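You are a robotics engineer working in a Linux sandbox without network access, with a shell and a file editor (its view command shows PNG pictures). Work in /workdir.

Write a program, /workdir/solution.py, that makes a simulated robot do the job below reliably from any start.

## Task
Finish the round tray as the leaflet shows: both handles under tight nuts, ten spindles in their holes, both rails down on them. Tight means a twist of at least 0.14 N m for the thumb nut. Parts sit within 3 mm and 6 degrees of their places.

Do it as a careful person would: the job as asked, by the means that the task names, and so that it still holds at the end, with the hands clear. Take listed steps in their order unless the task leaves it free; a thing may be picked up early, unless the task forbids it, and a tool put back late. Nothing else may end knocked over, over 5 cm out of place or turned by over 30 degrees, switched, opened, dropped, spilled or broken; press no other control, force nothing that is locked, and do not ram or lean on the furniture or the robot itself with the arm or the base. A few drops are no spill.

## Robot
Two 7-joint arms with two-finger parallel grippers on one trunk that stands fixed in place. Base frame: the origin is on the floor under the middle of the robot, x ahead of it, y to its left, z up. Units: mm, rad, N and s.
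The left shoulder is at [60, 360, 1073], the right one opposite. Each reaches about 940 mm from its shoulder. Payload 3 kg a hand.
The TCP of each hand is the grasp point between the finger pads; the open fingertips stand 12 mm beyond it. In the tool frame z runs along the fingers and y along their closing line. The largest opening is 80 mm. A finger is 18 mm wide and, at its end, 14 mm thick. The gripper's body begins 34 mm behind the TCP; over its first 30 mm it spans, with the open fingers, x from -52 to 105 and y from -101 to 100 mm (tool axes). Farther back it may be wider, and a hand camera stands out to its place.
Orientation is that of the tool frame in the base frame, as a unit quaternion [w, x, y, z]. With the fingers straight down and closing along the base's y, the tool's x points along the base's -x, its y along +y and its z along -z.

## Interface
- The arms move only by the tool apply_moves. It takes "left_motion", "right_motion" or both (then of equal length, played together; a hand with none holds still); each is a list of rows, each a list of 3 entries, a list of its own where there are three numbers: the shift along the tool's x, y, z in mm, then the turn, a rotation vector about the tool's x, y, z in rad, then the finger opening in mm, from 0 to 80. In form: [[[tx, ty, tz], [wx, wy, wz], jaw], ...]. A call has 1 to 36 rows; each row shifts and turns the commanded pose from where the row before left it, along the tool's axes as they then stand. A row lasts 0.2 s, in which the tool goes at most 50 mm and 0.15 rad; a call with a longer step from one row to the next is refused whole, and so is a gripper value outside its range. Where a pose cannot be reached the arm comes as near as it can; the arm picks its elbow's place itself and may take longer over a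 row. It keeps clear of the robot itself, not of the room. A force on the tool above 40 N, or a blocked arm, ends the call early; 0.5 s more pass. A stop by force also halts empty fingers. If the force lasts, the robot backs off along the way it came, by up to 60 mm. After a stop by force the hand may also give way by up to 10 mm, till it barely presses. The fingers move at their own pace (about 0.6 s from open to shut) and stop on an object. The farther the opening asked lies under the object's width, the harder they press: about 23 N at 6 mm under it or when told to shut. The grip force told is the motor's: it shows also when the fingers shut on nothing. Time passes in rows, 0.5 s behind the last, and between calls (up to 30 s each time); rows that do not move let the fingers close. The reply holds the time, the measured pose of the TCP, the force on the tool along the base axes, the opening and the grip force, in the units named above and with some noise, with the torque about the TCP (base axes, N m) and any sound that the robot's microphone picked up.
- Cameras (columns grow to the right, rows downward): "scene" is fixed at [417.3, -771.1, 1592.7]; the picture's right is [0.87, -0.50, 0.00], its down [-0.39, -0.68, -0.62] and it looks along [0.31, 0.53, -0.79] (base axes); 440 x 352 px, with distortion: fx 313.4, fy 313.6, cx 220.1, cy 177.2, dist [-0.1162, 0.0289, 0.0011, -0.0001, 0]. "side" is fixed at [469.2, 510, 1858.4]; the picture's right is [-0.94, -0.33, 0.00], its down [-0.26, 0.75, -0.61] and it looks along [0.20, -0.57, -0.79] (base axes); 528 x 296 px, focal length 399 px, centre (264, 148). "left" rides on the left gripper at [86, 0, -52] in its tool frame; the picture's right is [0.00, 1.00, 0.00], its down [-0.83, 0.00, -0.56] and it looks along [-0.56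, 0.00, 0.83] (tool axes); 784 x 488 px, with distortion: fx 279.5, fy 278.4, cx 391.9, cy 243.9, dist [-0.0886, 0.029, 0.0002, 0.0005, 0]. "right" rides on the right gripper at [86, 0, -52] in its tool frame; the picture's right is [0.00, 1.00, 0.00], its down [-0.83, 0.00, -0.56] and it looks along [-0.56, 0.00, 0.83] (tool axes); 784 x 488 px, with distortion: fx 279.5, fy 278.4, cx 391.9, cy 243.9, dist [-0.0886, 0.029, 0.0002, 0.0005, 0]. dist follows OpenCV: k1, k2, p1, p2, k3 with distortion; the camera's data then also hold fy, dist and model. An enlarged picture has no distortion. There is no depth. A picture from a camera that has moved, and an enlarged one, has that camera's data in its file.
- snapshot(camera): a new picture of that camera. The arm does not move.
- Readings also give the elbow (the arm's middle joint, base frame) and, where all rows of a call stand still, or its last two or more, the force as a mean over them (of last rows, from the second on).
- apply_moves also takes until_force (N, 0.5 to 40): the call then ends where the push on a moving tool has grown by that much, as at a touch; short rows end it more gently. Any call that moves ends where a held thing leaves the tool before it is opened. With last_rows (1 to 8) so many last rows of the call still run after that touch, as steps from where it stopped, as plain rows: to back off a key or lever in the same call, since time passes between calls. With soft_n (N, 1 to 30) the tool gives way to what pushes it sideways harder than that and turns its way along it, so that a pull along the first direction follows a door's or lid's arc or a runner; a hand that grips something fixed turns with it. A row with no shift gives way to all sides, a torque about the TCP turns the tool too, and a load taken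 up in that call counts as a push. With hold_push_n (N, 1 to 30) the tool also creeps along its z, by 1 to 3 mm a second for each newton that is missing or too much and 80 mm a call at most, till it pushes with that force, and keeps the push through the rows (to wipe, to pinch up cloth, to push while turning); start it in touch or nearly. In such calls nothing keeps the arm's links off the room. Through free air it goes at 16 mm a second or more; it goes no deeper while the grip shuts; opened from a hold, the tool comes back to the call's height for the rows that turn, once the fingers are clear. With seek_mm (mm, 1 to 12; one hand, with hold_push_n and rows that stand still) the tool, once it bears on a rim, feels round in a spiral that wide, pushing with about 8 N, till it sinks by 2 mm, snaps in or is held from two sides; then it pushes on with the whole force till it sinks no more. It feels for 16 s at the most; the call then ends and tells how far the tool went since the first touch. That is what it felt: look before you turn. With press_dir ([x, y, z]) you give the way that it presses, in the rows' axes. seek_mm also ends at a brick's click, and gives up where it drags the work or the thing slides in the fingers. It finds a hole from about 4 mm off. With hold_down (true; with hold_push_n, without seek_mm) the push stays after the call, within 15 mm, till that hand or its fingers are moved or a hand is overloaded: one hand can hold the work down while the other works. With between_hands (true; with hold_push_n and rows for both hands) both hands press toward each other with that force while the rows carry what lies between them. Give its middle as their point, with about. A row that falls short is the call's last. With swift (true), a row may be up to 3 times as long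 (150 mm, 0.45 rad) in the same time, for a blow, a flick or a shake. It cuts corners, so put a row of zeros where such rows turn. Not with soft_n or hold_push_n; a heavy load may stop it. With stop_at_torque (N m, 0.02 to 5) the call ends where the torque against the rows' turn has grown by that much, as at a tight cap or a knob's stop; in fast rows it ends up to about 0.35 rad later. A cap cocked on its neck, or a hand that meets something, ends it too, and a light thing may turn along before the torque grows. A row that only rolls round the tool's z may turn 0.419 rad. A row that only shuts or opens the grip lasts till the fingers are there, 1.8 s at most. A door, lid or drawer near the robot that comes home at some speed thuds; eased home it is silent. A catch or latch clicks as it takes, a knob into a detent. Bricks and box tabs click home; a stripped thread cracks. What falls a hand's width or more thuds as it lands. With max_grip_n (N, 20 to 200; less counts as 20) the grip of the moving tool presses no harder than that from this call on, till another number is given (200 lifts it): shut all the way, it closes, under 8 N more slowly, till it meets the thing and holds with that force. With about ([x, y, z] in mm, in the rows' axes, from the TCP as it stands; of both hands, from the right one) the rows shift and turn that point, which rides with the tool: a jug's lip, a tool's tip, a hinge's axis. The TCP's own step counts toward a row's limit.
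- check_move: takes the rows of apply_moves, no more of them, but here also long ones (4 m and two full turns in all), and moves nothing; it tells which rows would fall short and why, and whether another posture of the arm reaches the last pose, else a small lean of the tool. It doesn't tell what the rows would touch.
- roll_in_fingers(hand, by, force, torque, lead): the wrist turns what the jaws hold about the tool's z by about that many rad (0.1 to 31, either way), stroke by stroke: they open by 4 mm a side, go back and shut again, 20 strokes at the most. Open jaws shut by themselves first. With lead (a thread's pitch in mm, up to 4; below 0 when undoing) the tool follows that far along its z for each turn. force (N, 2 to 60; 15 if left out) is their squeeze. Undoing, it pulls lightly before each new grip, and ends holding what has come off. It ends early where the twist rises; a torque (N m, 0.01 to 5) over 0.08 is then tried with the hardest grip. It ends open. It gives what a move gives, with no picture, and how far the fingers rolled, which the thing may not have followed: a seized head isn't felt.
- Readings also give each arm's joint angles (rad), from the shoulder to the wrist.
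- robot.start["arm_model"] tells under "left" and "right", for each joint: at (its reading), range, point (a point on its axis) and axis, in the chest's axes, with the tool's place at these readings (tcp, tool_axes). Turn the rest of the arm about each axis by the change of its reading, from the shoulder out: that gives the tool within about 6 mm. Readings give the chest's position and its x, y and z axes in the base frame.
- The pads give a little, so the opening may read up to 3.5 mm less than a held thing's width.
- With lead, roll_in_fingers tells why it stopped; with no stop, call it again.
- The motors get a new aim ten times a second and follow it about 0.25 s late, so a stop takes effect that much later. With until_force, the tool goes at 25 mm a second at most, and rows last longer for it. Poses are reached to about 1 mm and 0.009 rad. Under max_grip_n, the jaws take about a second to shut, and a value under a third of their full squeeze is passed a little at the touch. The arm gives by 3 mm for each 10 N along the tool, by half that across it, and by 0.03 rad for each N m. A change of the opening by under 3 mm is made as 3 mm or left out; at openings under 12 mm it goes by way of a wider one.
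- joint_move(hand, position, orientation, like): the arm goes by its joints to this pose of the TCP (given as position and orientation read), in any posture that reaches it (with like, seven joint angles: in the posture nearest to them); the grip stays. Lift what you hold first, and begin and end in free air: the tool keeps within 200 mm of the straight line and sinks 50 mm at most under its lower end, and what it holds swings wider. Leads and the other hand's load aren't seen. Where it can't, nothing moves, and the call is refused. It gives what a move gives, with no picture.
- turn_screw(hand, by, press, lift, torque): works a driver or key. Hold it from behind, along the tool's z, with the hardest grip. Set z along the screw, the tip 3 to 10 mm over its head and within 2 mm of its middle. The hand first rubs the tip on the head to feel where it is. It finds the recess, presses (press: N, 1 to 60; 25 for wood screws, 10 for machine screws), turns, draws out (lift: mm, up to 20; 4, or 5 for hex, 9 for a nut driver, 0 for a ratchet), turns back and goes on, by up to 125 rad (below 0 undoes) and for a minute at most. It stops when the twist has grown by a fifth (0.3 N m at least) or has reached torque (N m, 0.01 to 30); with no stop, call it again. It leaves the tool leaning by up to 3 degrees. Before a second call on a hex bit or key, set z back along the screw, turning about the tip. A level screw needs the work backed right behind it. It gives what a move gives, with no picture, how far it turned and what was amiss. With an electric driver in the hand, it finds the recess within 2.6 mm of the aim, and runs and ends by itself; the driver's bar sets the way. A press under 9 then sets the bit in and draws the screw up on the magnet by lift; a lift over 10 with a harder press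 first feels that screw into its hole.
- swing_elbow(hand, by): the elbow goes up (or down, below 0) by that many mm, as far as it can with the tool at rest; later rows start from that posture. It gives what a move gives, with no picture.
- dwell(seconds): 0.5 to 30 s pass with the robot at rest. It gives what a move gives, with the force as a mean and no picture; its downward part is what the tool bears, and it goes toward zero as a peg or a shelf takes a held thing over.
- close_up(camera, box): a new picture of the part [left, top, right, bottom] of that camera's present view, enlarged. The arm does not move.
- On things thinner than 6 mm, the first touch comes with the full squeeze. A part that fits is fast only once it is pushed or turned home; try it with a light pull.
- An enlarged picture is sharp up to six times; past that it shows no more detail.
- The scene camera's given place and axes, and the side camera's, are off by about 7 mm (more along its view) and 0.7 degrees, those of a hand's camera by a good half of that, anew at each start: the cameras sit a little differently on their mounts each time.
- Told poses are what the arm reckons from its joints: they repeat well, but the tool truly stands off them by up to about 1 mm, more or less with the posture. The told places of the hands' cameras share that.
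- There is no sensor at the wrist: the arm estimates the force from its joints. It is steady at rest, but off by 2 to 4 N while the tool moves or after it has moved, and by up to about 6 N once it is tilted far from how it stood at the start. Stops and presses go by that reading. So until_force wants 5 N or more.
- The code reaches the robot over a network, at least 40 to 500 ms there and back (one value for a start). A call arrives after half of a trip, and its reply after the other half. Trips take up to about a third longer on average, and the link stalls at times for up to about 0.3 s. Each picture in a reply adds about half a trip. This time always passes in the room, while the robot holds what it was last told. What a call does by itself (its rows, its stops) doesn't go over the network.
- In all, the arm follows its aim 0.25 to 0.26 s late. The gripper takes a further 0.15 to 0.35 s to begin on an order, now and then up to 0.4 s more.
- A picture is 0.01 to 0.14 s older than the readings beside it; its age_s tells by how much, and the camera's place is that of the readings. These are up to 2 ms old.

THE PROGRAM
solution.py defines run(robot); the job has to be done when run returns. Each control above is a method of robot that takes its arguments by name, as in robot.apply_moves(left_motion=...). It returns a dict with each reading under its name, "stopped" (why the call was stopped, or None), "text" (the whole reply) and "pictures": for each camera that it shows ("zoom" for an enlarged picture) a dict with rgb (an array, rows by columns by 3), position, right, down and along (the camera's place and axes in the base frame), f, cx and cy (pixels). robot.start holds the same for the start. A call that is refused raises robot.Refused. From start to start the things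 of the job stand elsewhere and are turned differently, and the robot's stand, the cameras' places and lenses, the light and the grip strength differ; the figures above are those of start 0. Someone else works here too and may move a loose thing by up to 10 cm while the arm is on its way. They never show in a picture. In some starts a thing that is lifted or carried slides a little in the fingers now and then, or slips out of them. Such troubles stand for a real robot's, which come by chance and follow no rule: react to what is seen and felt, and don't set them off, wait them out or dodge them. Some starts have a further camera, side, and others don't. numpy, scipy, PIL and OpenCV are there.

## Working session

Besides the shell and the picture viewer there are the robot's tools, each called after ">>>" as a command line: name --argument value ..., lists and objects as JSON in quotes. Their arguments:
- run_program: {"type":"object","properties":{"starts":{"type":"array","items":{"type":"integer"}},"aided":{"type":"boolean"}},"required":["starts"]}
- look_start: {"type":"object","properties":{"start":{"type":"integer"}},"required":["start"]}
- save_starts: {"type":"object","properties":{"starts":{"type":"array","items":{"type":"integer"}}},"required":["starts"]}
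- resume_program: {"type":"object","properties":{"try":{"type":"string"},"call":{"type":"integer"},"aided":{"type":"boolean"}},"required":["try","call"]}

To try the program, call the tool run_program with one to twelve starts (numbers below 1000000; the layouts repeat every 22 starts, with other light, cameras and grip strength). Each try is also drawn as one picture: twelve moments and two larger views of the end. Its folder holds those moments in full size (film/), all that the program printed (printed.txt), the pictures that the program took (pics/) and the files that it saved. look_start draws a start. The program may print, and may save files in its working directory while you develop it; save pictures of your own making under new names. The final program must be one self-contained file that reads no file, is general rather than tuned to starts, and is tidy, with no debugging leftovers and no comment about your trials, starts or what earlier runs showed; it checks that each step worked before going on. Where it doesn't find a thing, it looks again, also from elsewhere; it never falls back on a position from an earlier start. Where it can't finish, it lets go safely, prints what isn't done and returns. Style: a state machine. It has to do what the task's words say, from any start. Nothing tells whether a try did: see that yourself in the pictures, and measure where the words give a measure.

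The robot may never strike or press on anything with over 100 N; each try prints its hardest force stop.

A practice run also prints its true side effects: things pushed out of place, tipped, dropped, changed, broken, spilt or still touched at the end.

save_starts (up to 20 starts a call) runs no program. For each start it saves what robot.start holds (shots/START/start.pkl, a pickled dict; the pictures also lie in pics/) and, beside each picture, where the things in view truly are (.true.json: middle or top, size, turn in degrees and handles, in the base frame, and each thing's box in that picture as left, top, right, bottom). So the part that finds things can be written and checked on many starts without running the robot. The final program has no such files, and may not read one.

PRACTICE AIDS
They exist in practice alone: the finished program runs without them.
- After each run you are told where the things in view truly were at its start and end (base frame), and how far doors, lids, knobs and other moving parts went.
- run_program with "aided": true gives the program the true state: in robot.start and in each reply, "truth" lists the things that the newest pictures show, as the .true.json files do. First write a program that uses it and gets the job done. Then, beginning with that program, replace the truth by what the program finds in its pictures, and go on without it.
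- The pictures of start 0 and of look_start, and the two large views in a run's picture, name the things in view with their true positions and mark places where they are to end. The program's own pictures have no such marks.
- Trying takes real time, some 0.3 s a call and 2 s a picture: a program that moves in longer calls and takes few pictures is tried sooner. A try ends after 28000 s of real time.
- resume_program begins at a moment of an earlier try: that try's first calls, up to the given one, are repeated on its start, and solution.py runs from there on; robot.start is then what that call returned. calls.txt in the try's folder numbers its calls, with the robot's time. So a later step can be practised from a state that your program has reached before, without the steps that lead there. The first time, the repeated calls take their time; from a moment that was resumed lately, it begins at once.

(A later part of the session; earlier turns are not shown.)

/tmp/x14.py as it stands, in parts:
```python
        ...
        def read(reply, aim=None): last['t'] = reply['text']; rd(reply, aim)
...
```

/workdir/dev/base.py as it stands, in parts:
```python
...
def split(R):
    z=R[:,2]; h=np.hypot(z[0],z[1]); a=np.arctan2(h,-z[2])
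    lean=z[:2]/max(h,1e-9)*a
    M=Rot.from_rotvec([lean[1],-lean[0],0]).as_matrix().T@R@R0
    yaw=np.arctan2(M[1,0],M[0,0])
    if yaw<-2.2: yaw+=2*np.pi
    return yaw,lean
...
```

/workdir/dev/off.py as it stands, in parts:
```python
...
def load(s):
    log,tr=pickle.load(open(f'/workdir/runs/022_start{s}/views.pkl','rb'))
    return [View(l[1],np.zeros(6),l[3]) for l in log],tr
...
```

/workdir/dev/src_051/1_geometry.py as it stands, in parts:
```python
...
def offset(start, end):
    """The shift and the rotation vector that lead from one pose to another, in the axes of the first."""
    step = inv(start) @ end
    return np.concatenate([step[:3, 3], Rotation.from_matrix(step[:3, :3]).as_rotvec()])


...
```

>>> run_program --starts '[72,74,77]' --aided true

```text
start 72: the program ran to its end; ended at 1538 s after 842 calls; force stops 2, the hardest at 459 N; side effects: none; picture: runs/054_start72/film.png
truly, at the start (base frame, mm): rose tray board middle [747.0, -260.0, 747.0], turned -93.0 degrees; spindle middle [870.0, 100.0, 758.0], turned -90.0 degrees; spindle middle [870.0, 35.0, 758.0], turned -90.0 degrees; spindle middle [870.0, -30.0, 758.0], turned -90.0 degrees; spindle middle [815.0, 100.0, 758.0], turned -90.0 degrees; spindle middle [815.0, 35.0, 758.0], turned -90.0 degrees; spindle middle [815.0, -30.0, 758.0], turned -90.0 degrees; spindle middle [760.0, 100.0, 758.0], turned -90.0 degrees; spindle middle [760.0, 35.0, 758.0], turned -90.0 degrees; spindle middle [760.0, -30.0, 758.0], turned -90.0 degrees; spindle middle [705.0, 100.0, 758.0], turned -90.0 degrees; curved rail middle [776.0, -501.0, 736.0], turned -5.0 degrees; bow handle middle [767.0, -609.0, 748.0], turned -95.0 degrees; curved rail middle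 [771.0, -553.0, 736.0], turned -5.0 degrees; bow handle middle [763.0, -653.0, 748.0], turned -95.0 degrees; thumb nut middle [652.0, 110.0, 739.0], turned 0.0 degrees
truly, at the end (base frame, mm): rose tray board middle [877.0, -205.0, 747.0], turned -110.0 degrees; spindle middle [904.0, -198.0, 768.0], turned -13.0 degrees; spindle middle [977.0, -344.0, 728.0], turned 159.0 degrees; spindle middle [1012.0, -144.0, 728.0], turned -174.0 degrees; spindle middle [998.0, -250.0, 728.0], turned 2.0 degrees; spindle middle [842.0, -312.0, 768.0], turned -168.0 degrees; spindle middle [765.0, -87.0, 733.0], turned 164.0 degrees; spindle middle [801.0, -121.0, 768.0], turned 150.0 degrees; spindle middle [944.0, -173.0, 768.0], turned -78.0 degrees; spindle middle [628.0, -184.0, 728.0], turned 4.0 degrees; spindle middle [686.0, -426.0, 728.0], turned 134.0 degrees; curved rail middle [776.0, -501.0, 736.0], turned -5.0 degrees; bow handle middle [919.0, -91.0, 779.0], turned 70.0 degrees; curved rail middle [771.0, -553.0, 736.0], turned -5.0 degrees; bow handle middle [832.0, -354.0, 767.0], turned -75.0 degrees; thumb nut middle [643.0, 115.0, 739.0], turned -2.0 degrees
far spindle 1 6 h1.8 OUT; far spindle 2 9 h1.5 OUT; far spindle 3 3 h1.9 OUT; far spindle 4 7 h1.6 OUT; far spindle 5 7 h2.0 OUT; near spindle 1 1 h1.4 OUT; near spindle 2 4 h1.6 OUT; near spindle 3 2 h1.6 OUT; near spindle 4 2 h1.6 OUT; Not done: near spindle 5.

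start 74: the program ran to its end; ended at 1649 s after 1017 calls; force stops 2, the hardest at 559 N; side effects: gt spindle7 on the floor; picture: runs/054_start74/film.png
truly, at the start (base frame, mm): rose tray board middle [768.0, -271.0, 747.0], turned -92.0 degrees; spindle middle [866.0, 98.0, 758.0], turned -87.0 degrees; spindle middle [869.0, 34.0, 758.0], turned -87.0 degrees; spindle middle [872.0, -31.0, 758.0], turned -87.0 degrees; spindle middle [811.0, 96.0, 758.0], turned -87.0 degrees; spindle middle [814.0, 31.0, 758.0], turned -87.0 degrees; spindle middle [817.0, -34.0, 758.0], turned -87.0 degrees; spindle middle [756.0, 93.0, 758.0], turned -87.0 degrees; spindle middle [759.0, 28.0, 758.0], turned -87.0 degrees; spindle middle [762.0, -37.0, 758.0], turned -87.0 degrees; spindle middle [701.0, 91.0, 758.0], turned -87.0 degrees; curved rail middle [779.0, -500.0, 736.0], turned -1.0 degrees; bow handle middle [777.0, -608.0, 748.0], turned -91.0 degrees; curved rail middle [778.0, -552.0, 736.0], turned -1.0 degrees; bow handle middle [777.0, -653.0, 748.0], turned -91.0 degrees; thumb nut middle [648.0, 98.0, 739.0], turned 3.0 degrees
truly, at the end (base frame, mm): rose tray board middle [683.0, -267.0, 747.0], turned -92.0 degrees; spindle middle [929.0, -502.0, 728.0], turned 6.0 degrees; spindle middle [826.0, -273.0, 777.0], turned -170.0 degrees; spindle middle [769.0, -29.0, 758.0], turned -87.0 degrees; spindle middle [956.0, -135.0, 728.0], turned -171.0 degrees; spindle middle [709.0, 32.0, 758.0], turned -86.0 degrees; spindle middle [714.0, -32.0, 758.0], turned -82.0 degrees; spindle middle [650.0, 93.0, 758.0], turned -83.0 degrees; spindle middle [225.0, -894.0, 8.0], turned 165.0 degrees; spindle middle [660.0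, -36.0, 758.0], turned -85.0 degrees; spindle middle [595.0, 88.0, 758.0], turned -86.0 degrees; curved rail middle [779.0, -500.0, 736.0], turned -1.0 degrees; bow handle middle [693.0, -166.0, 779.0], turned 109.0 degrees; curved rail middle [778.0, -552.0, 736.0], turned -1.0 degrees; bow handle middle [679.0, -389.0, 779.0], turned -92.0 degrees; thumb nut middle [545.0, 96.0, 739.0], turned 3.0 degrees
far spindle 1 1 h1.5 OUT; far spindle 2 12 h1.6 ok; far spindle 3 3 h1.7 OUT; far spindle 4 2 h1.9 OUT;

start 77: the program ran to its end; ended at 982 s after 621 calls; force stops 2, the hardest at 556 N; side effects: gt spindle2 on the floor; gt spindle6 on the floor; picture: runs/054_start77/film.png
truly, at the start (base frame, mm): rose tray board middle [745.0, -261.0, 747.0], turned -93.0 degrees; spindle middle [870.0, 100.0, 758.0], turned -90.0 degrees; spindle middle [870.0, 35.0, 758.0], turned -90.0 degrees; spindle middle [870.0, -30.0, 758.0], turned -90.0 degrees; spindle middle [815.0, 100.0, 758.0], turned -90.0 degrees; spindle middle [815.0, 35.0, 758.0], turned -90.0 degrees; spindle middle [815.0, -30.0, 758.0], turned -90.0 degrees; spindle middle [760.0, 100.0, 758.0], turned -90.0 degrees; spindle middle [760.0, 35.0, 758.0], turned -90.0 degrees; spindle middle [760.0, -30.0, 758.0], turned -90.0 degrees; spindle middle [705.0, 100.0, 758.0], turned -90.0 degrees; curved rail middle [761.0, -493.0, 736.0], turned 1.0 degrees; bow handle middle [763.0, -601.0, 748.0], turned -89.0 degrees; curved rail middle [762.0, -545.0, 736.0], turned 1.0 degrees; bow handle middle [765.0, -646.0, 748.0], turned -89.0 degrees; thumb nut middle [652.0, 110.0, 739.0], turned 0.0 degrees
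truly, at the end (base frame, mm): rose tray board middle [677.0, -247.0, 747.0], turned -56.0 degrees; spindle middle [569.0, -501.0, 728.0], turned -52.0 degrees; spindle middle [961.0, -361.0, 728.0], turned -173.0 degrees; spindle middle [475.0, -26.0, 8.0], turned 117.0 degrees; spindle middle [693.0, -401.0, 768.0], turned 46.0 degrees; spindle middle [639.0, -421.0, 728.0], turned 59.0 degrees; spindle middle [586.0, -138.0, 728.0], turned -162.0 degrees; spindle middle [-141.0, 208.0, 8.0], turned -84.0 degrees; spindle middle [793.0, -425.0, 728.0], turned 90.0 degrees; spindle middle [670.0, -369.0, 768.0], turned -31.0 degrees; spindle middle [569.0, -404.0, 728.0], turned -26.0 degrees; curved rail middle [761.0, -493.0, 736.0], turned 1.0 degrees; bow handle middle [582.0, -117.0, 767.0], turned 170.0 degrees; curved rail middle [763.0, -546.0, 736.0], turned 2.0 degrees; bow handle middle [680.0, -492.0, 747.0], turned -77.0 degrees; thumb nut middle [644.0, 114.0, 739.0], turned -3.0 degrees
far spindle 1 8 h1.6 OUT; far spindle 2 8 h1.6 OUT; far spindle 3 2 h1.6 OUT; far spindle 4 5 h1.6 OUT; far spindle 5 2 h2.0 OUT; near spindle 1 7 h1.9 OUT; near spindle 2 3 h2.0 OUT; near spindle 3 1 h1.7 OUT; near spindle 4 1 h1.6 OUT; near spindle 5 3 h1.4 OUT;
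```

```bash
cd /workdir && for s in 72 74 77; do echo == $s; grep -n -B3 -E 'STOP.*(force|N)' runs/054_start$s/debug.txt | grep -v -E 'fit|marks' | awk '/STOP/ && /[0-9][0-9][0-9] N|hardest/ {print p2; print p1; print} {p2=p1; p1=$0}' | cut -c1-260 | head -9; done
```

```text
== 72
248-  #149 t276 apply n2 [ 782.4 -364.5  796.6] y1.44 [-0.03 -0.11] f [-0.9  1.4  1.9] w 14.4 g34  
249-  #150 t279 apply n8 [ 783.1 -364.8  799.1] y1.44 [-0.03 -0.11] f [-1.9  1.   0.2] w 14.4 g34  
250:  #151 t280 apply n2 [ 790.4 -363.5  817.4] y1.44 [-0.  -0.1] f [-1.4 -0.2  6.5] w 27.7  STOP stopped in row 1 (right hand): the force on the tool passed its limit at 294 N (the readings are from after the stop); the commanded pose is now the m ['stops so 
320-  #181 t342 apply n5 [ 816.9 -326.7  802.6] y1.44 [-0.04 -0.29] f [-3.8 -0.6  0.8] w 14.8 g34  ['stops so far: 1, the hardest at 294 N']
321-  #182 t345 apply n11 [ 817.4 -326.4  790.8] y1.44 [-0.04 -0.29] f [-3.4  0.   2.4] w 14.8 g34  ['stops so far: 1, the hardest at 294 N']
322:  #183 t348 apply n18 [ 817.6 -326.3  788.9] y1.45 [-0.04 -0.29] f [-2.9  1.6  2.8] w 14.8 g34 STOP stopped in row 14 (right hand): the force on the tool changed by as much as was asked; the commanded pose now lies on the row's line, as far along as  ['sto
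423-  #255 t470 apply n5 [ 822.9 -295.8  802.1] y1.63 [ 0.   -0.13] f [-2.5  0.2  1.6] w 14.8 g34  ['stops so far: 1, the hardest at 294 N']
424-  #256 t473 apply n10 [ 822.9 -295.6  789.9] y1.63 [ 0.   -0.13] f [-1.  -0.5  1.7] w 14.8 g34  ['stops so far: 1, the hardest at 294 N']
425:  #257 t476 apply n18 [ 823.  -295.5  788.2] y1.62 [ 0.   -0.13] f [-1.7 -1.1  2.2] w 14.8 g34 STOP stopped in row 10 (right hand): the force on the tool changed by as much as was asked; the commanded pose now lies on the row's line, as far along as  ['sto
== 74
224-  #130 t301 apply n2 [ 786.4 -373.6  788.8] y1.49 [-0.01 -0.11] f [ 1.3  0.  -1. ] w 15.4 g39  
225-  #131 t304 apply n7 [ 786.8 -372.9  790.3] y1.49 [-0.01 -0.11] f [ 0.3 -0.7 -0.4] w 15.3 g39  
226:  #132 t305 apply n2 [ 808.6 -368.   827.1] y1.49 [ 0.06 -0.11] f [ 2.   0.5 -3.1] w 28.3  STOP stopped in row 2 (right hand): the force on the tool passed its limit at 559 N (the readings are from after the stop); the commanded pose is now the m ['heard: 
--
343-  #187 t432 apply n5 [ 818.7 -317.2  802.7] y1.60 [ 0.  -0.3] f [ 0.5  0.7 -0.8] w 14.8 g39  ['stops so far: 1, the hardest at 559 N']
344:  #188 t434 apply n11 [ 818.6 -316.8  798.4] y1.60 [ 0.  -0.3] f [ 0.6 -0.3 -1.2] w 14.8 g39 STOP stopped in row 9 (right hand): the force on the tool changed by as much as was asked; the commanded pose now lies on the row's line, as far along as t ['stops
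356-  #195 t443 apply n5 [ 818.3 -316.6  802.2] y1.60 [ 0.01 -0.3 ] f [ 0.2  0.3 -0.1] w 14.8 g39  ['stops so far: 1, the hardest at 559 N']
357-  #196 t446 apply n10 [ 817.9 -317.1  790.7] y1.60 [ 0.01 -0.3 ] f [-0.6 -1.2  0.5] w 14.8 g39  ['stops so far: 1, the hardest at 559 N']
358:  #197 t449 apply n18 [ 817.8 -316.9  788.8] y1.60 [ 0.01 -0.3 ] f [-0.7 -0.4  1.3] w 14.8 g39 STOP stopped in row 11 (right hand): the force on the tool changed by as much as was asked; the commanded pose now lies on the row's line, as far along as  ['sto
== 77
650-  #418 t684 apply n2 [ 632.9 -159.4  788.4] y1.77 [-0.   -0.01] f [0.6 0.7 1.1] w 15.4 g32  
651-  #419 t686 apply n8 [ 632.7 -160.   790.8] y1.77 [-0.   -0.01] f [1.5 0.7 1.7] w 15.4 g32  
652:  #420 t687 apply n2 [ 635.6 -151.9  810.9] y1.77 [0.04 0.01] f [1.2 4.1 1.6] w 25.7  STOP stopped in row 1 (right hand): the force on the tool passed its limit at 501 N (the readings are from after the stop); the commanded pose is now the m ['stops so far
712-  #441 t718 apply n5 [ 605.1 -199.9  801.9] y1.76 [-0.01  0.  ] f [-0.8  0.6 -0.9] w 15.1 g32  ['stops so far: 1, the hardest at 501 N']
713-  #442 t721 apply n10 [ 605.2 -200.1  790.6] y1.76 [-0.01  0.  ] f [0.3 1.  1. ] w 15.1 g32  ['stops so far: 1, the hardest at 501 N']
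714:  #443 t724 apply n18 [ 605.1 -200.2  788.7] y1.76 [-0.01  0.  ] f [1.  0.2 1.1] w 15.1 g32 STOP stopped in row 10 (right hand): the force on the tool changed by as much as was asked; the commanded pose now lies on the row's line, as far along as  ['stops 
813-  #477 t772 apply n5 [ 593.2 -249.1  802.5] y1.76 [-0.01  0.  ] f [0.  1.6 1.5] w 15.1 g33  ['stops so far: 1, the hardest at 501 N']
814-  #478 t774 apply n11 [ 593.2 -248.9  790.1] y1.76 [-0.01  0.  ] f [2.2 0.4 1.1] w 15.1 g32  ['stops so far: 1, the hardest at 501 N']
815:  #479 t777 apply n18 [ 593.6 -248.9  788.6] y1.76 [-0.01  0.  ] f [1.2 0.3 1. ] w 15.1 g32 STOP stopped in row 11 (right hand): the force on the tool changed by as much as was asked; the commanded pose now lies on the row's line, as far along as  ['stops 
```

```bash
cd /workdir && cat > /tmp/rec3.py <<'E'
exec(open('/workdir/dev/off.py').read())
for f in sorted(glob.glob('/workdir/runs/04[45]_*/rec.pkl')):
    R=pickle.load(open(f,'rb')); run=f.split('/')[-2]; s=''
    for r in R:
        if 'd' in r:
            o=offset(r['g']['tool'],r['d']['tool']); s+=' %.1f'%-o[2]
        s+=('['+r['bad']+(' w%.1f'%r['g']['w'])+(' heard' if r['g']['h'] else '')+']') if r.get('bad') else ('*' if 'T' in r else '')
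    print(run,s)
E
python3 /tmp/rec3.py; grep -h 'plan rail' runs/051_*/debug.txt | cut -c1-140 | awk '{print $NF, $0}' | cut -d' ' -f2- | sed 's/.*->//' | sort | head -30
```

```text
044_start48  2.3* 3.1 2.2 2.1 1.0* 0.9 0.9 0.9* 2.3 1.9 1.0 0.9 1.3 3.1 1.8 0.9* 1.2* 0.7 0.9 0.8 2.8 1.6 2.5 0.6* 0.8* 2.1 1.0 0.9 3.0 1.8 1.9 0.9[seen w20.6]
045_start29  2.5* 2.4[hung w20.3]
045_start31  0.7 0.7[open w20.0]
045_start32  2.2 1.0 1.5[hung w19.6]
045_start33  1.2 1.6 2.0 1.9 2.1* 0.9[regrip w20.6 heard] 1.5[open w20.0]
045_start36  0.9 1.0[regrip w20.1 heard]
045_start47  0.9[hung w19.8]
045_start48  2.5[held w20.6]
045_start52  2.3 2.2 1.9 1.6 1.9* 1.1 1.0 1.3 2.0 2.4[seen w20.0] 2.0 1.0 0.1 2.3 1.8* 2.8 2.0 2.9 1.4 1.9* 1.7 0.8 2.7 0.1 1.6* 0.8 0.1 2.0 1.2 1.5* 2.0[odd w20.4] 1.2 1.0[hung w20.4] 1.1[hung w20.4]
 far rail [ 811. -331.  809.] y1.14 [-0.  0.]
 far rail [ 817. -256.  809.] y1.58 [0. 0.]
 far rail [ 817. -293.  809.] y1.38 [ 0. -0.]
 far rail [ 818. -277.  809.] y1.40 [-0. -0.]
 far rail [ 820. -263.  810.] y1.49 [ 0. -0.]
 far rail [ 820. -292.  810.] y1.38 [-0.  0.]
 far rail [ 820. -298.  810.] y1.42 [-0.  0.]
 far rail [ 820. -320.  810.] y1.31 [-0.  0.]
 far rail [ 821. -286.  810.] y1.37 [-0.  0.]
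 far rail [ 821. -301.  809.] y1.38 [-0.  0.]
 far rail [ 824. -264.  809.] y1.49 [-0. -0.]
 far rail [ 827. -286.  809.] y1.57 [ 0.   -0.06]
 far rail [ 827. -332.  810.] y1.23 [-0. -0.]
 near rail [ 587. -259.  809.] y1.51 [-0.  0.]
 near rail [ 590. -255.  810.] y1.57 [0. 0.]
 near rail [ 590. -263.  809.] y1.53 [-0.  0.]
 near rail [ 598. -272.  810.] y1.62 [0. 0.]
 near rail [ 601. -253.  809.] y1.53 [-0.  0.]
 near rail [ 603. -261.  809.] y1.60 [-0.  0.]
 near rail [ 608. -265.  809.] y1.50 [0. 0.]
 near rail [ 611. -272.  809.] y1.54 [-0.  0.]
 near rail [ 612. -300.  811.] y1.66 [ 0. -0.]
 near rail [ 616. -244.  809.] y1.51 [-0.  0.]
 near rail [ 621. -275.  809.] y1.50 [-0.  0.]
```

```bash
cd /workdir; ls; ls dev; cp -r dev/src dev/src_053 2>/dev/null; wc -l dev/src/*
```

```text
dev
pics
runs
shots
solution.py
start0
base.py
build.py
cam.py
debug.py
drops.py
ed.py
ev.sh
exp.py
geo1.py
geo2.py
lg.sh
lint.py
off.py
ovs.py
p1.py
p2.py
p3.py
shapes.py
sheet.py
src
src_037
src_040
src_042pre
src_045
src_051
st.sh
tmp
vis.py
  112 dev/src/1_geometry.py
  231 dev/src/2_vision.py
  254 dev/src/3_parts.py
  186 dev/src/4_arm.py
  789 dev/src/5_job.py
 1572 total
```

```bash
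cd /workdir; cat dev/src/1_geometry.py dev/src/2_vision.py
```

```text
"""Finishes the round tray in the leaflet's order: handles, nuts, far spindles and rail, near spindles and rail.

The right arm does the work and sees with its hand camera; the left arm keeps out of the way.
Poses are 4 x 4 matrices in the base frame unless said otherwise. Units are mm, rad and N.
"""
from dataclasses import dataclass
from enum import Enum, auto
from functools import cache
from itertools import islice, product

import cv2
import numpy as np
from numpy.linalg import inv, norm
from scipy.spatial.transform import Rotation

# ---------------------------------------------------------------- geometry

SHOULDER = np.array([60.0, -360.0, 1073.0])
FINGERS_DOWN = np.diag([-1.0, 1.0, -1.0])
UP = np.array([0.0, 0.0, 1.0])


def turn(vector):
    return Rotation.from_rotvec(vector).as_matrix()


def pose(rotation, position=(0, 0, 0)):
    out = np.eye(4)
    out[:3, :3], out[:3, 3] = rotation, position
    return out


def flat(x, y, z, yaw=0.0):
    return pose(turn([0, 0, yaw]), (x, y, z))


def nudge(six):
    """The pose given by a shift and a rotation vector."""
    return pose(turn(six[3:]), six[:3])


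def offset(start, end):
    """The shift and the rotation vector that lead from one pose to another, in the axes of the first."""
    step = inv(start) @ end
    return np.concatenate([step[:3, 3], Rotation.from_matrix(step[:3, :3]).as_rotvec()])


def carry(frame, points):
    return np.asarray(points, float) @ frame[:3, :3].T + frame[:3, 3]


def raised(frame, height):
    return flat(0, 0, height) @ frame


def swung(frame, vector, point):
    """The pose, turned by a rotation vector about a point."""
    return pose(turn(vector), point) @ flat(*-point) @ frame


def tilt(frame):
    return np.arccos(np.clip(frame[2, 2], -1, 1))


def heading(frame):
    return np.arctan2(frame[1, 0], frame[0, 0])


def bearing(point):
    """The direction in which a point lies from the right shoulder."""
    return np.arctan2(point[1] - SHOULDER[1], point[0] - SHOULDER[0])


def tool_at(position, yaw, lean=(0, 0)):
    """Fingers down, turned by yaw, then leaning so that they point along the level vector lean."""
    return pose(turn([lean[1], -lean[0], 0]) @ turn([0, 0, yaw]) @ FINGERS_DOWN, position)


def yaw_and_lean(tool):
    """The inverse of tool_at, with the yaw counted so that the wrist need not pass its stop."""
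    along = tool[:3, 2]
    level = max(np.hypot(along[0], along[1]), 1e-9)
    lean = along[:2] / level * np.arctan2(level, -along[2])
    yaw = heading(turn([-lean[1], lean[0], 0]) @ tool[:3, :3] @ FINGERS_DOWN)
    stop = bearing(tool[:3, 3]) - 2.3
    return stop + (yaw - stop) % (2 * np.pi), lean


def between(start, end, step):
    """The poses of the tool on the straight way from one to another, a row apart."""
    first, last = (np.hstack([frame[:3, 3], *yaw_and_lean(frame)]) for frame in (start, end))
    way = last - first
    count = int(np.ceil(max(norm(way[:3]) / step, (abs(way[3]) + norm(way[4:])) / 0.13, 1) - 1e-6))
    return [tool_at(at[:3], at[3], at[4:]) for at in np.linspace(first, last, count + 1)[1:]]


def backed(tool, distance):
    """The tool, drawn back as steeply as it can be without moving along its closing line."""
    way = UP - tool[2, 1] * tool[:3, 1]
    return flat(*distance * way / norm(way)) @ tool


def ring(radius, z=0.0, count=32, centre=(0, 0)):
    angles = np.arange(count) * 2 * np.pi / count
    return np.column_stack([centre[0] + radius * np.cos(angles), centre[1] + radius * np.sin(angles),
                            np.full(count, float(z))])


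def block(xs, ys, zs):
    return np.array(list(product(xs, ys, zs)), float)


# ---------------------------------------------------------------- seeing

CAMERA = pose(turn([0, -np.arcsin(0.5626), 0]) @ turn([0, 0, np.pi / 2]), (86.5, 0, -52.15))


class Shape:
    """Convex solids and level rims. Each has a tone: the mix of red, green and blue that falls at its outline.

    A solid with no tone only hides what is behind it."""

    def __init__(self, solids=(), rims=()):
        self.solids, self.rims = list(solids), list(rims)

    def clouds(self, where):
        return [carry(where, cloud) for cloud, _ in self.solids]


def finger_clouds(opening):
    """The gripper's body and its fingers as convex solids in the tool's axes."""
    half, clouds = opening / 2, [block((-20, 21), (-80, 0, 80), (-33, -50))]
    for side in (1, -1):
        clouds.append(block((-10, 10), (side * (half - 0.3), side * (half + 15)), (-11, 11.5)))
        clouds.append(np.vstack([block((-10, 10), (side * (half + 6), side * (half + 16)), (-8,)),
                                 block((-12, 12), (side * (half + 12), side * (half + 28)), (-28, -45))]))
    return clouds


class View:
    """A picture of the hand camera. The mount tells how the camera truly sits, against its told place."""

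    def __init__(self, picture, mount, opening):
        u, _, vt = np.linalg.svd(np.column_stack([picture[axis] for axis in ('right', 'down', 'along')]))
        self.told = pose(u @ vt, picture['position'])
        self.tool = self.told @ inv(CAMERA)
        self.focal = np.array([picture['f'], picture.get('fy', picture['f'])])
        self.centre = np.array([picture['cx'], picture['cy']])
        self.dist = np.array(picture.get('dist', np.zeros(5)), float)
        self.rgb = np.asarray(picture['rgb'], np.float32)
        self.fingers = [carry(self.tool, cloud) for cloud in finger_clouds(opening)]
        self.remount(mount)

    def remount(self, mount):
        self.mount = mount
        self.inward = inv(self.told @ nudge(mount))

    def depth(self, points):
        return carry(self.inward, points)[..., 2]

    def project(self, points):
        inside = carry(self.inward, points)
        x, y = (np.clip(inside[..., k] / np.maximum(inside[..., 2], 1.0), -8, 8) for k in (0, 1))
        k1, k2, p1, p2, k3 = self.dist
        r2 = np.minimum(x * x + y * y, 4.0)
        gain = 1 + r2 * (k1 + r2 * (k2 + r2 * k3))
        bent = np.stack([x * gain + 2 * p1 * x * y + p2 * (r2 + 2 * x * x),
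                         y * gain + 2 * p2 * x * y + p1 * (r2 + 2 * y * y)], -1)
        return bent * self.focal + self.centre

    def project_each(self, clouds):
        return np.split(self.project(np.vstack(clouds)), np.cumsum(list(map(len, clouds)))[:-1]) if clouds else []

    def clear_of(self, clouds, margin):
        """A mask that is 1 where none of the convex clouds shows, nor the picture's border."""
        mask = np.zeros(self.rgb.shape[:2], np.uint8)
        mask[3:-3, 3:-3] = 1
        for pixels in self.project_each(clouds):
            cv2.fillConvexPoly(mask, cv2.convexHull((pixels * 16).astype(np.int32)), 0, shift=4)
        return cv2.erode(mask, np.ones((2 * margin + 1,) * 2, np.uint8))


def sample(image, pixels, way=cv2.INTER_LINEAR):
    pixels = np.atleast_2d(pixels[..., 0]).astype(np.float32), np.atleast_2d(pixels[..., 1]).astype(np.float32)
    return cv2.remap(image, *pixels, way, borderMode=cv2.BORDER_CONSTANT)


def lit(mask, pixels):
    return sample(mask, pixels, cv2.INTER_NEAREST)[0] > 0 if len(pixels) else np.zeros(0, bool)


def outline(view, shape, where, spacing=4.0):
    """The points of a shape that lie on its outline in a view, with the outline's normals and tones there."""
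    clouds, pieces = shape.clouds(where), []
    beside = view.clear_of(clouds, 0)
    for (cloud, tone), pixels in zip(shape.solids, view.project_each(clouds)):
        if tone is None:
            continue
        order = cv2.convexHull(pixels.astype(np.float32), returnPoints=False).ravel()
        sides = pixels[np.roll(order, -1)] - pixels[order]
        lengths = np.maximum(norm(sides, axis=1), 1e-9)
        ends = np.cumsum(lengths)
        marks = np.arange(spacing / 2, min(ends[-1], 4000), spacing)
        side = np.searchsorted(ends, marks)
        share = ((ends[side] - marks) / lengths[side])[:, None]
        points = cloud[order[side]] * share + cloud[np.roll(order, -1)[side]] * (1 - share)
        normals = sides[side, ::-1] * (1, -1) / lengths[side, None]
        outside = pixels[order[side]] + sides[side] * (1 - share) + 1.5 * normals
        pieces.append((points, normals, tone, lit(beside, outside)))
    if shape.rims:
        level = shape.rims[0][0][0, 2]
        bare = view.clear_of([c for (own, _), c in zip(shape.solids, clouds) if own[:, 2].min() > level - 0.5], 1)
    for loop, tone in shape.rims:
        pixels = view.project(carry(where, loop))
        along = np.roll(pixels, -1, 0) - np.roll(pixels, 1, 0)
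        normals = along[:, ::-1] * (1, -1) / np.maximum(norm(along, axis=1), 1e-9)[:, None]
        pieces.append((loop, normals * np.sign(((pixels - pixels.mean(0)) * normals).sum()), tone, lit(bare, pixels)))
    return [np.vstack(column) for column in zip(*[(points[keep], normals[keep], np.tile(tone, (keep.sum(), 1)))
                                                  for points, normals, tone, keep in pieces])]


def edges(view, pixels, normals, tones, reach):
    """How far along each normal the edge lies at which the tone falls, and whether there is one."""
    step = max(0.4, reach / 16)
    half = int(np.ceil(reach / step)) + 3
    offsets = np.arange(-half, half + 1) * step
    across = normals[:, ::-1] * (1, -1)
    lines = pixels[:, None] + offsets[None, :, None] * normals[:, None]
    last = np.array(view.rgb.shape[1::-1]) - 2.5
    colour = sum(sample(view.rgb, np.clip(lines + shift * across[:, None], 1.5, last), cv2.INTER_CUBIC)
                 for shift in (-1, 0, 1)) / 3
    level = (colour * tones[:, None]).sum(2)
    fall = (level[:, :-4] + level[:, 1:-3] - level[:, 3:-1] - level[:, 4:]) / (6 * step)
    offsets = offsets[2:-2]
    peak = (fall[:, 1:-1] >= fall[:, :-2]) & (fall[:, 1:-1] > fall[:, 2:])
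    merit = peak * fall[:, 1:-1] * (1 - 0.5 * (offsets[1:-1] / (reach + step)) ** 2)
    best, rows = merit.argmax(1) + 1, np.arange(len(pixels))
    before, top, after = (fall[rows, best + k] for k in (-1, 0, 1))
    between = np.clip(0.5 * (before - after) / np.minimum(before - 2 * top + after, -1e-6), -1, 1)
    return offsets[best] + step * between, merit.max(1) > 0.6 + 0.012 * colour.mean(2).max(1)


def fit(views, shape, guess, spread, reach=3.0, hiders=(), about=None, play=None):
    """Moves the guess till the shape's outline lies on the edges, which are sought within reach mm at first.

    The spread tells how far it may shift along and turn about the axes of the pose about (else: level axes).
    With play, the views' mount is moved too. Returns the pose and the share of the outline that is borne out."""
    about = flat(*guess[:3, 3]) if about is None else about
    local = inv(about) @ guess
    spread = np.maximum(np.concatenate([spread, () if play is None else play]), 1e-6)
    change, share, mount = np.zeros(len(spread)), 0.0, views[0].mount
    masks = [view.clear_of([*view.fingers, *hiders], 2) for view in views]

    def placed(values):
        if play is not None:
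            for view in views:
                view.remount(mount + values[6:])
        return about @ nudge(values[:6]) @ local

    def misses(values):
        where = placed(values)
        return np.concatenate([(view.project(carry(where, points)) * normals).sum(1) - edge
                               for view, points, normals, edge in seen])

    for span in [*np.geomspace(reach, 0.6, 6), 0.6]:
        where, seen, found, width = placed(change), [], [], []
        for view, mask in zip(views, masks):
            points, normals, tones = outline(view, shape, where)
            pixels, depths = view.project(carry(where, points)), view.depth(carry(where, points))
            keep = lit(mask, pixels) & (depths > 20)
            if keep.sum() >= 6:
                band = max(span * view.focal[0] / np.median(depths[keep]), 1.5)
                offsets, clear = edges(view, pixels[keep], normals[keep], tones[keep], band)
                seen.append((view, points[keep], normals[keep], (pixels * normals).sum(1)[keep] + offsets))
                found.append(clear)
                width.append(np.full(len(clear), band))
        if not seen:
            return guess, 0.0
        found, width, miss = np.concatenate(found), np.concatenate(width), misses(change)
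        slope = np.column_stack([(misses(change + 1e-4 * unit) - miss) / 1e-4 for unit in np.eye(len(change))])
        step = np.zeros(len(change))
        for softness in (1.0, 0.5, 0.3, 0.3):
            weight = found / (1 + ((miss + slope @ step) / (softness * width)) ** 2) ** 2 / (0.8 * width) ** 2
            step = np.linalg.solve(slope.T @ (slope * weight[:, None]) + np.diag(spread ** -2.0),
                                   -slope.T @ (weight * miss) - change / spread ** 2)
        change = change + step
        share = float(np.mean(found & (abs(miss + slope @ step) < 0.6 * width)))
    return placed(change), share


class Cuts:
    """Level cuts through the room round a point, each telling how much the views show of a tint there.

    Where a known solid shows, the tint counts half."""

    def __init__(self, views, tint, middle, half, pitch, known=()):
        self.pitch, self.made = pitch, {}
        steps = np.arange(-half, half + pitch, pitch)
        self.grid = np.stack(np.meshgrid(middle[0] + steps, middle[1] + steps, indexing='ij'), -1)
        self.sources = [(view, np.float32(tint(view.rgb) * (1 + view.clear_of(known, 1)) / 2),
                         view.clear_of(view.fingers, 3)) for view in views]

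    def cut(self, z):
        z = 2 * round(z / 2)
        if z not in self.made:
            points = np.dstack([self.grid, np.full(self.grid.shape[:2], z)])
            total, weights = 0.0, 0.0
            for view, image, mask in self.sources:
                pixels, rays = view.project(points), points - view.told[:3, 3]
                steep = np.clip(-rays[..., 2] / norm(rays, axis=-1) - 0.45, 0, 0.3)
                weight = sample(mask, pixels, cv2.INTER_NEAREST) * steep
                total, weights = total + weight * sample(image, pixels), weights + weight
            self.made[z] = (total / np.maximum(weights, 0.15)).astype(np.float32)
        return self.made[z]

    def mean_at(self, points):
        """For each place of the grid, the mean tint at these points, whose x and y count from that place."""
        size, total = len(self.grid), np.zeros(self.grid.shape[:2], np.float32)
        for x, y, z in points:
            i, j = round(x / self.pitch), round(y / self.pitch)
            total[max(-i, 0):size - max(i, 0), max(-j, 0):size - max(j, 0)] += \
                self.cut(z)[max(i, 0):size - max(-i, 0), max(j, 0):size - max(-j, 0)]
        return total / len(points)

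    def shows(self, points):
        """The mean tint at these points."""
        cells = np.clip(((points[:, :2] - self.grid[0, 0]) / self.pitch).round().astype(int), 0, len(self.grid) - 1)
        return np.mean([self.cut(z)[i, j] for z, (i, j) in zip(points[:, 2], cells)])

    def matches(self, stencils, least, apart):
        """The places where a stencil fits, best first. A stencil is a pose, points within it and points round it."""
        best, which = np.zeros(self.grid.shape[:2], np.float32), np.zeros(self.grid.shape[:2], int)
        for index, (frame, within, around) in enumerate(stencils):
            score = self.mean_at(carry(frame, within)) - self.mean_at(carry(frame, around))
            which[score > best] = index
            best = np.maximum(best, score)
        smooth = cv2.GaussianBlur(best, (0, 0), 1.5) * (best > least)
        while smooth.any():
            spot = np.unravel_index(smooth.argmax(), best.shape)
            yield flat(*self.grid[spot], 0) @ stencils[which[spot]][0], best[spot]
            smooth[norm(self.grid - self.grid[spot], axis=-1) < apart] = 0
```

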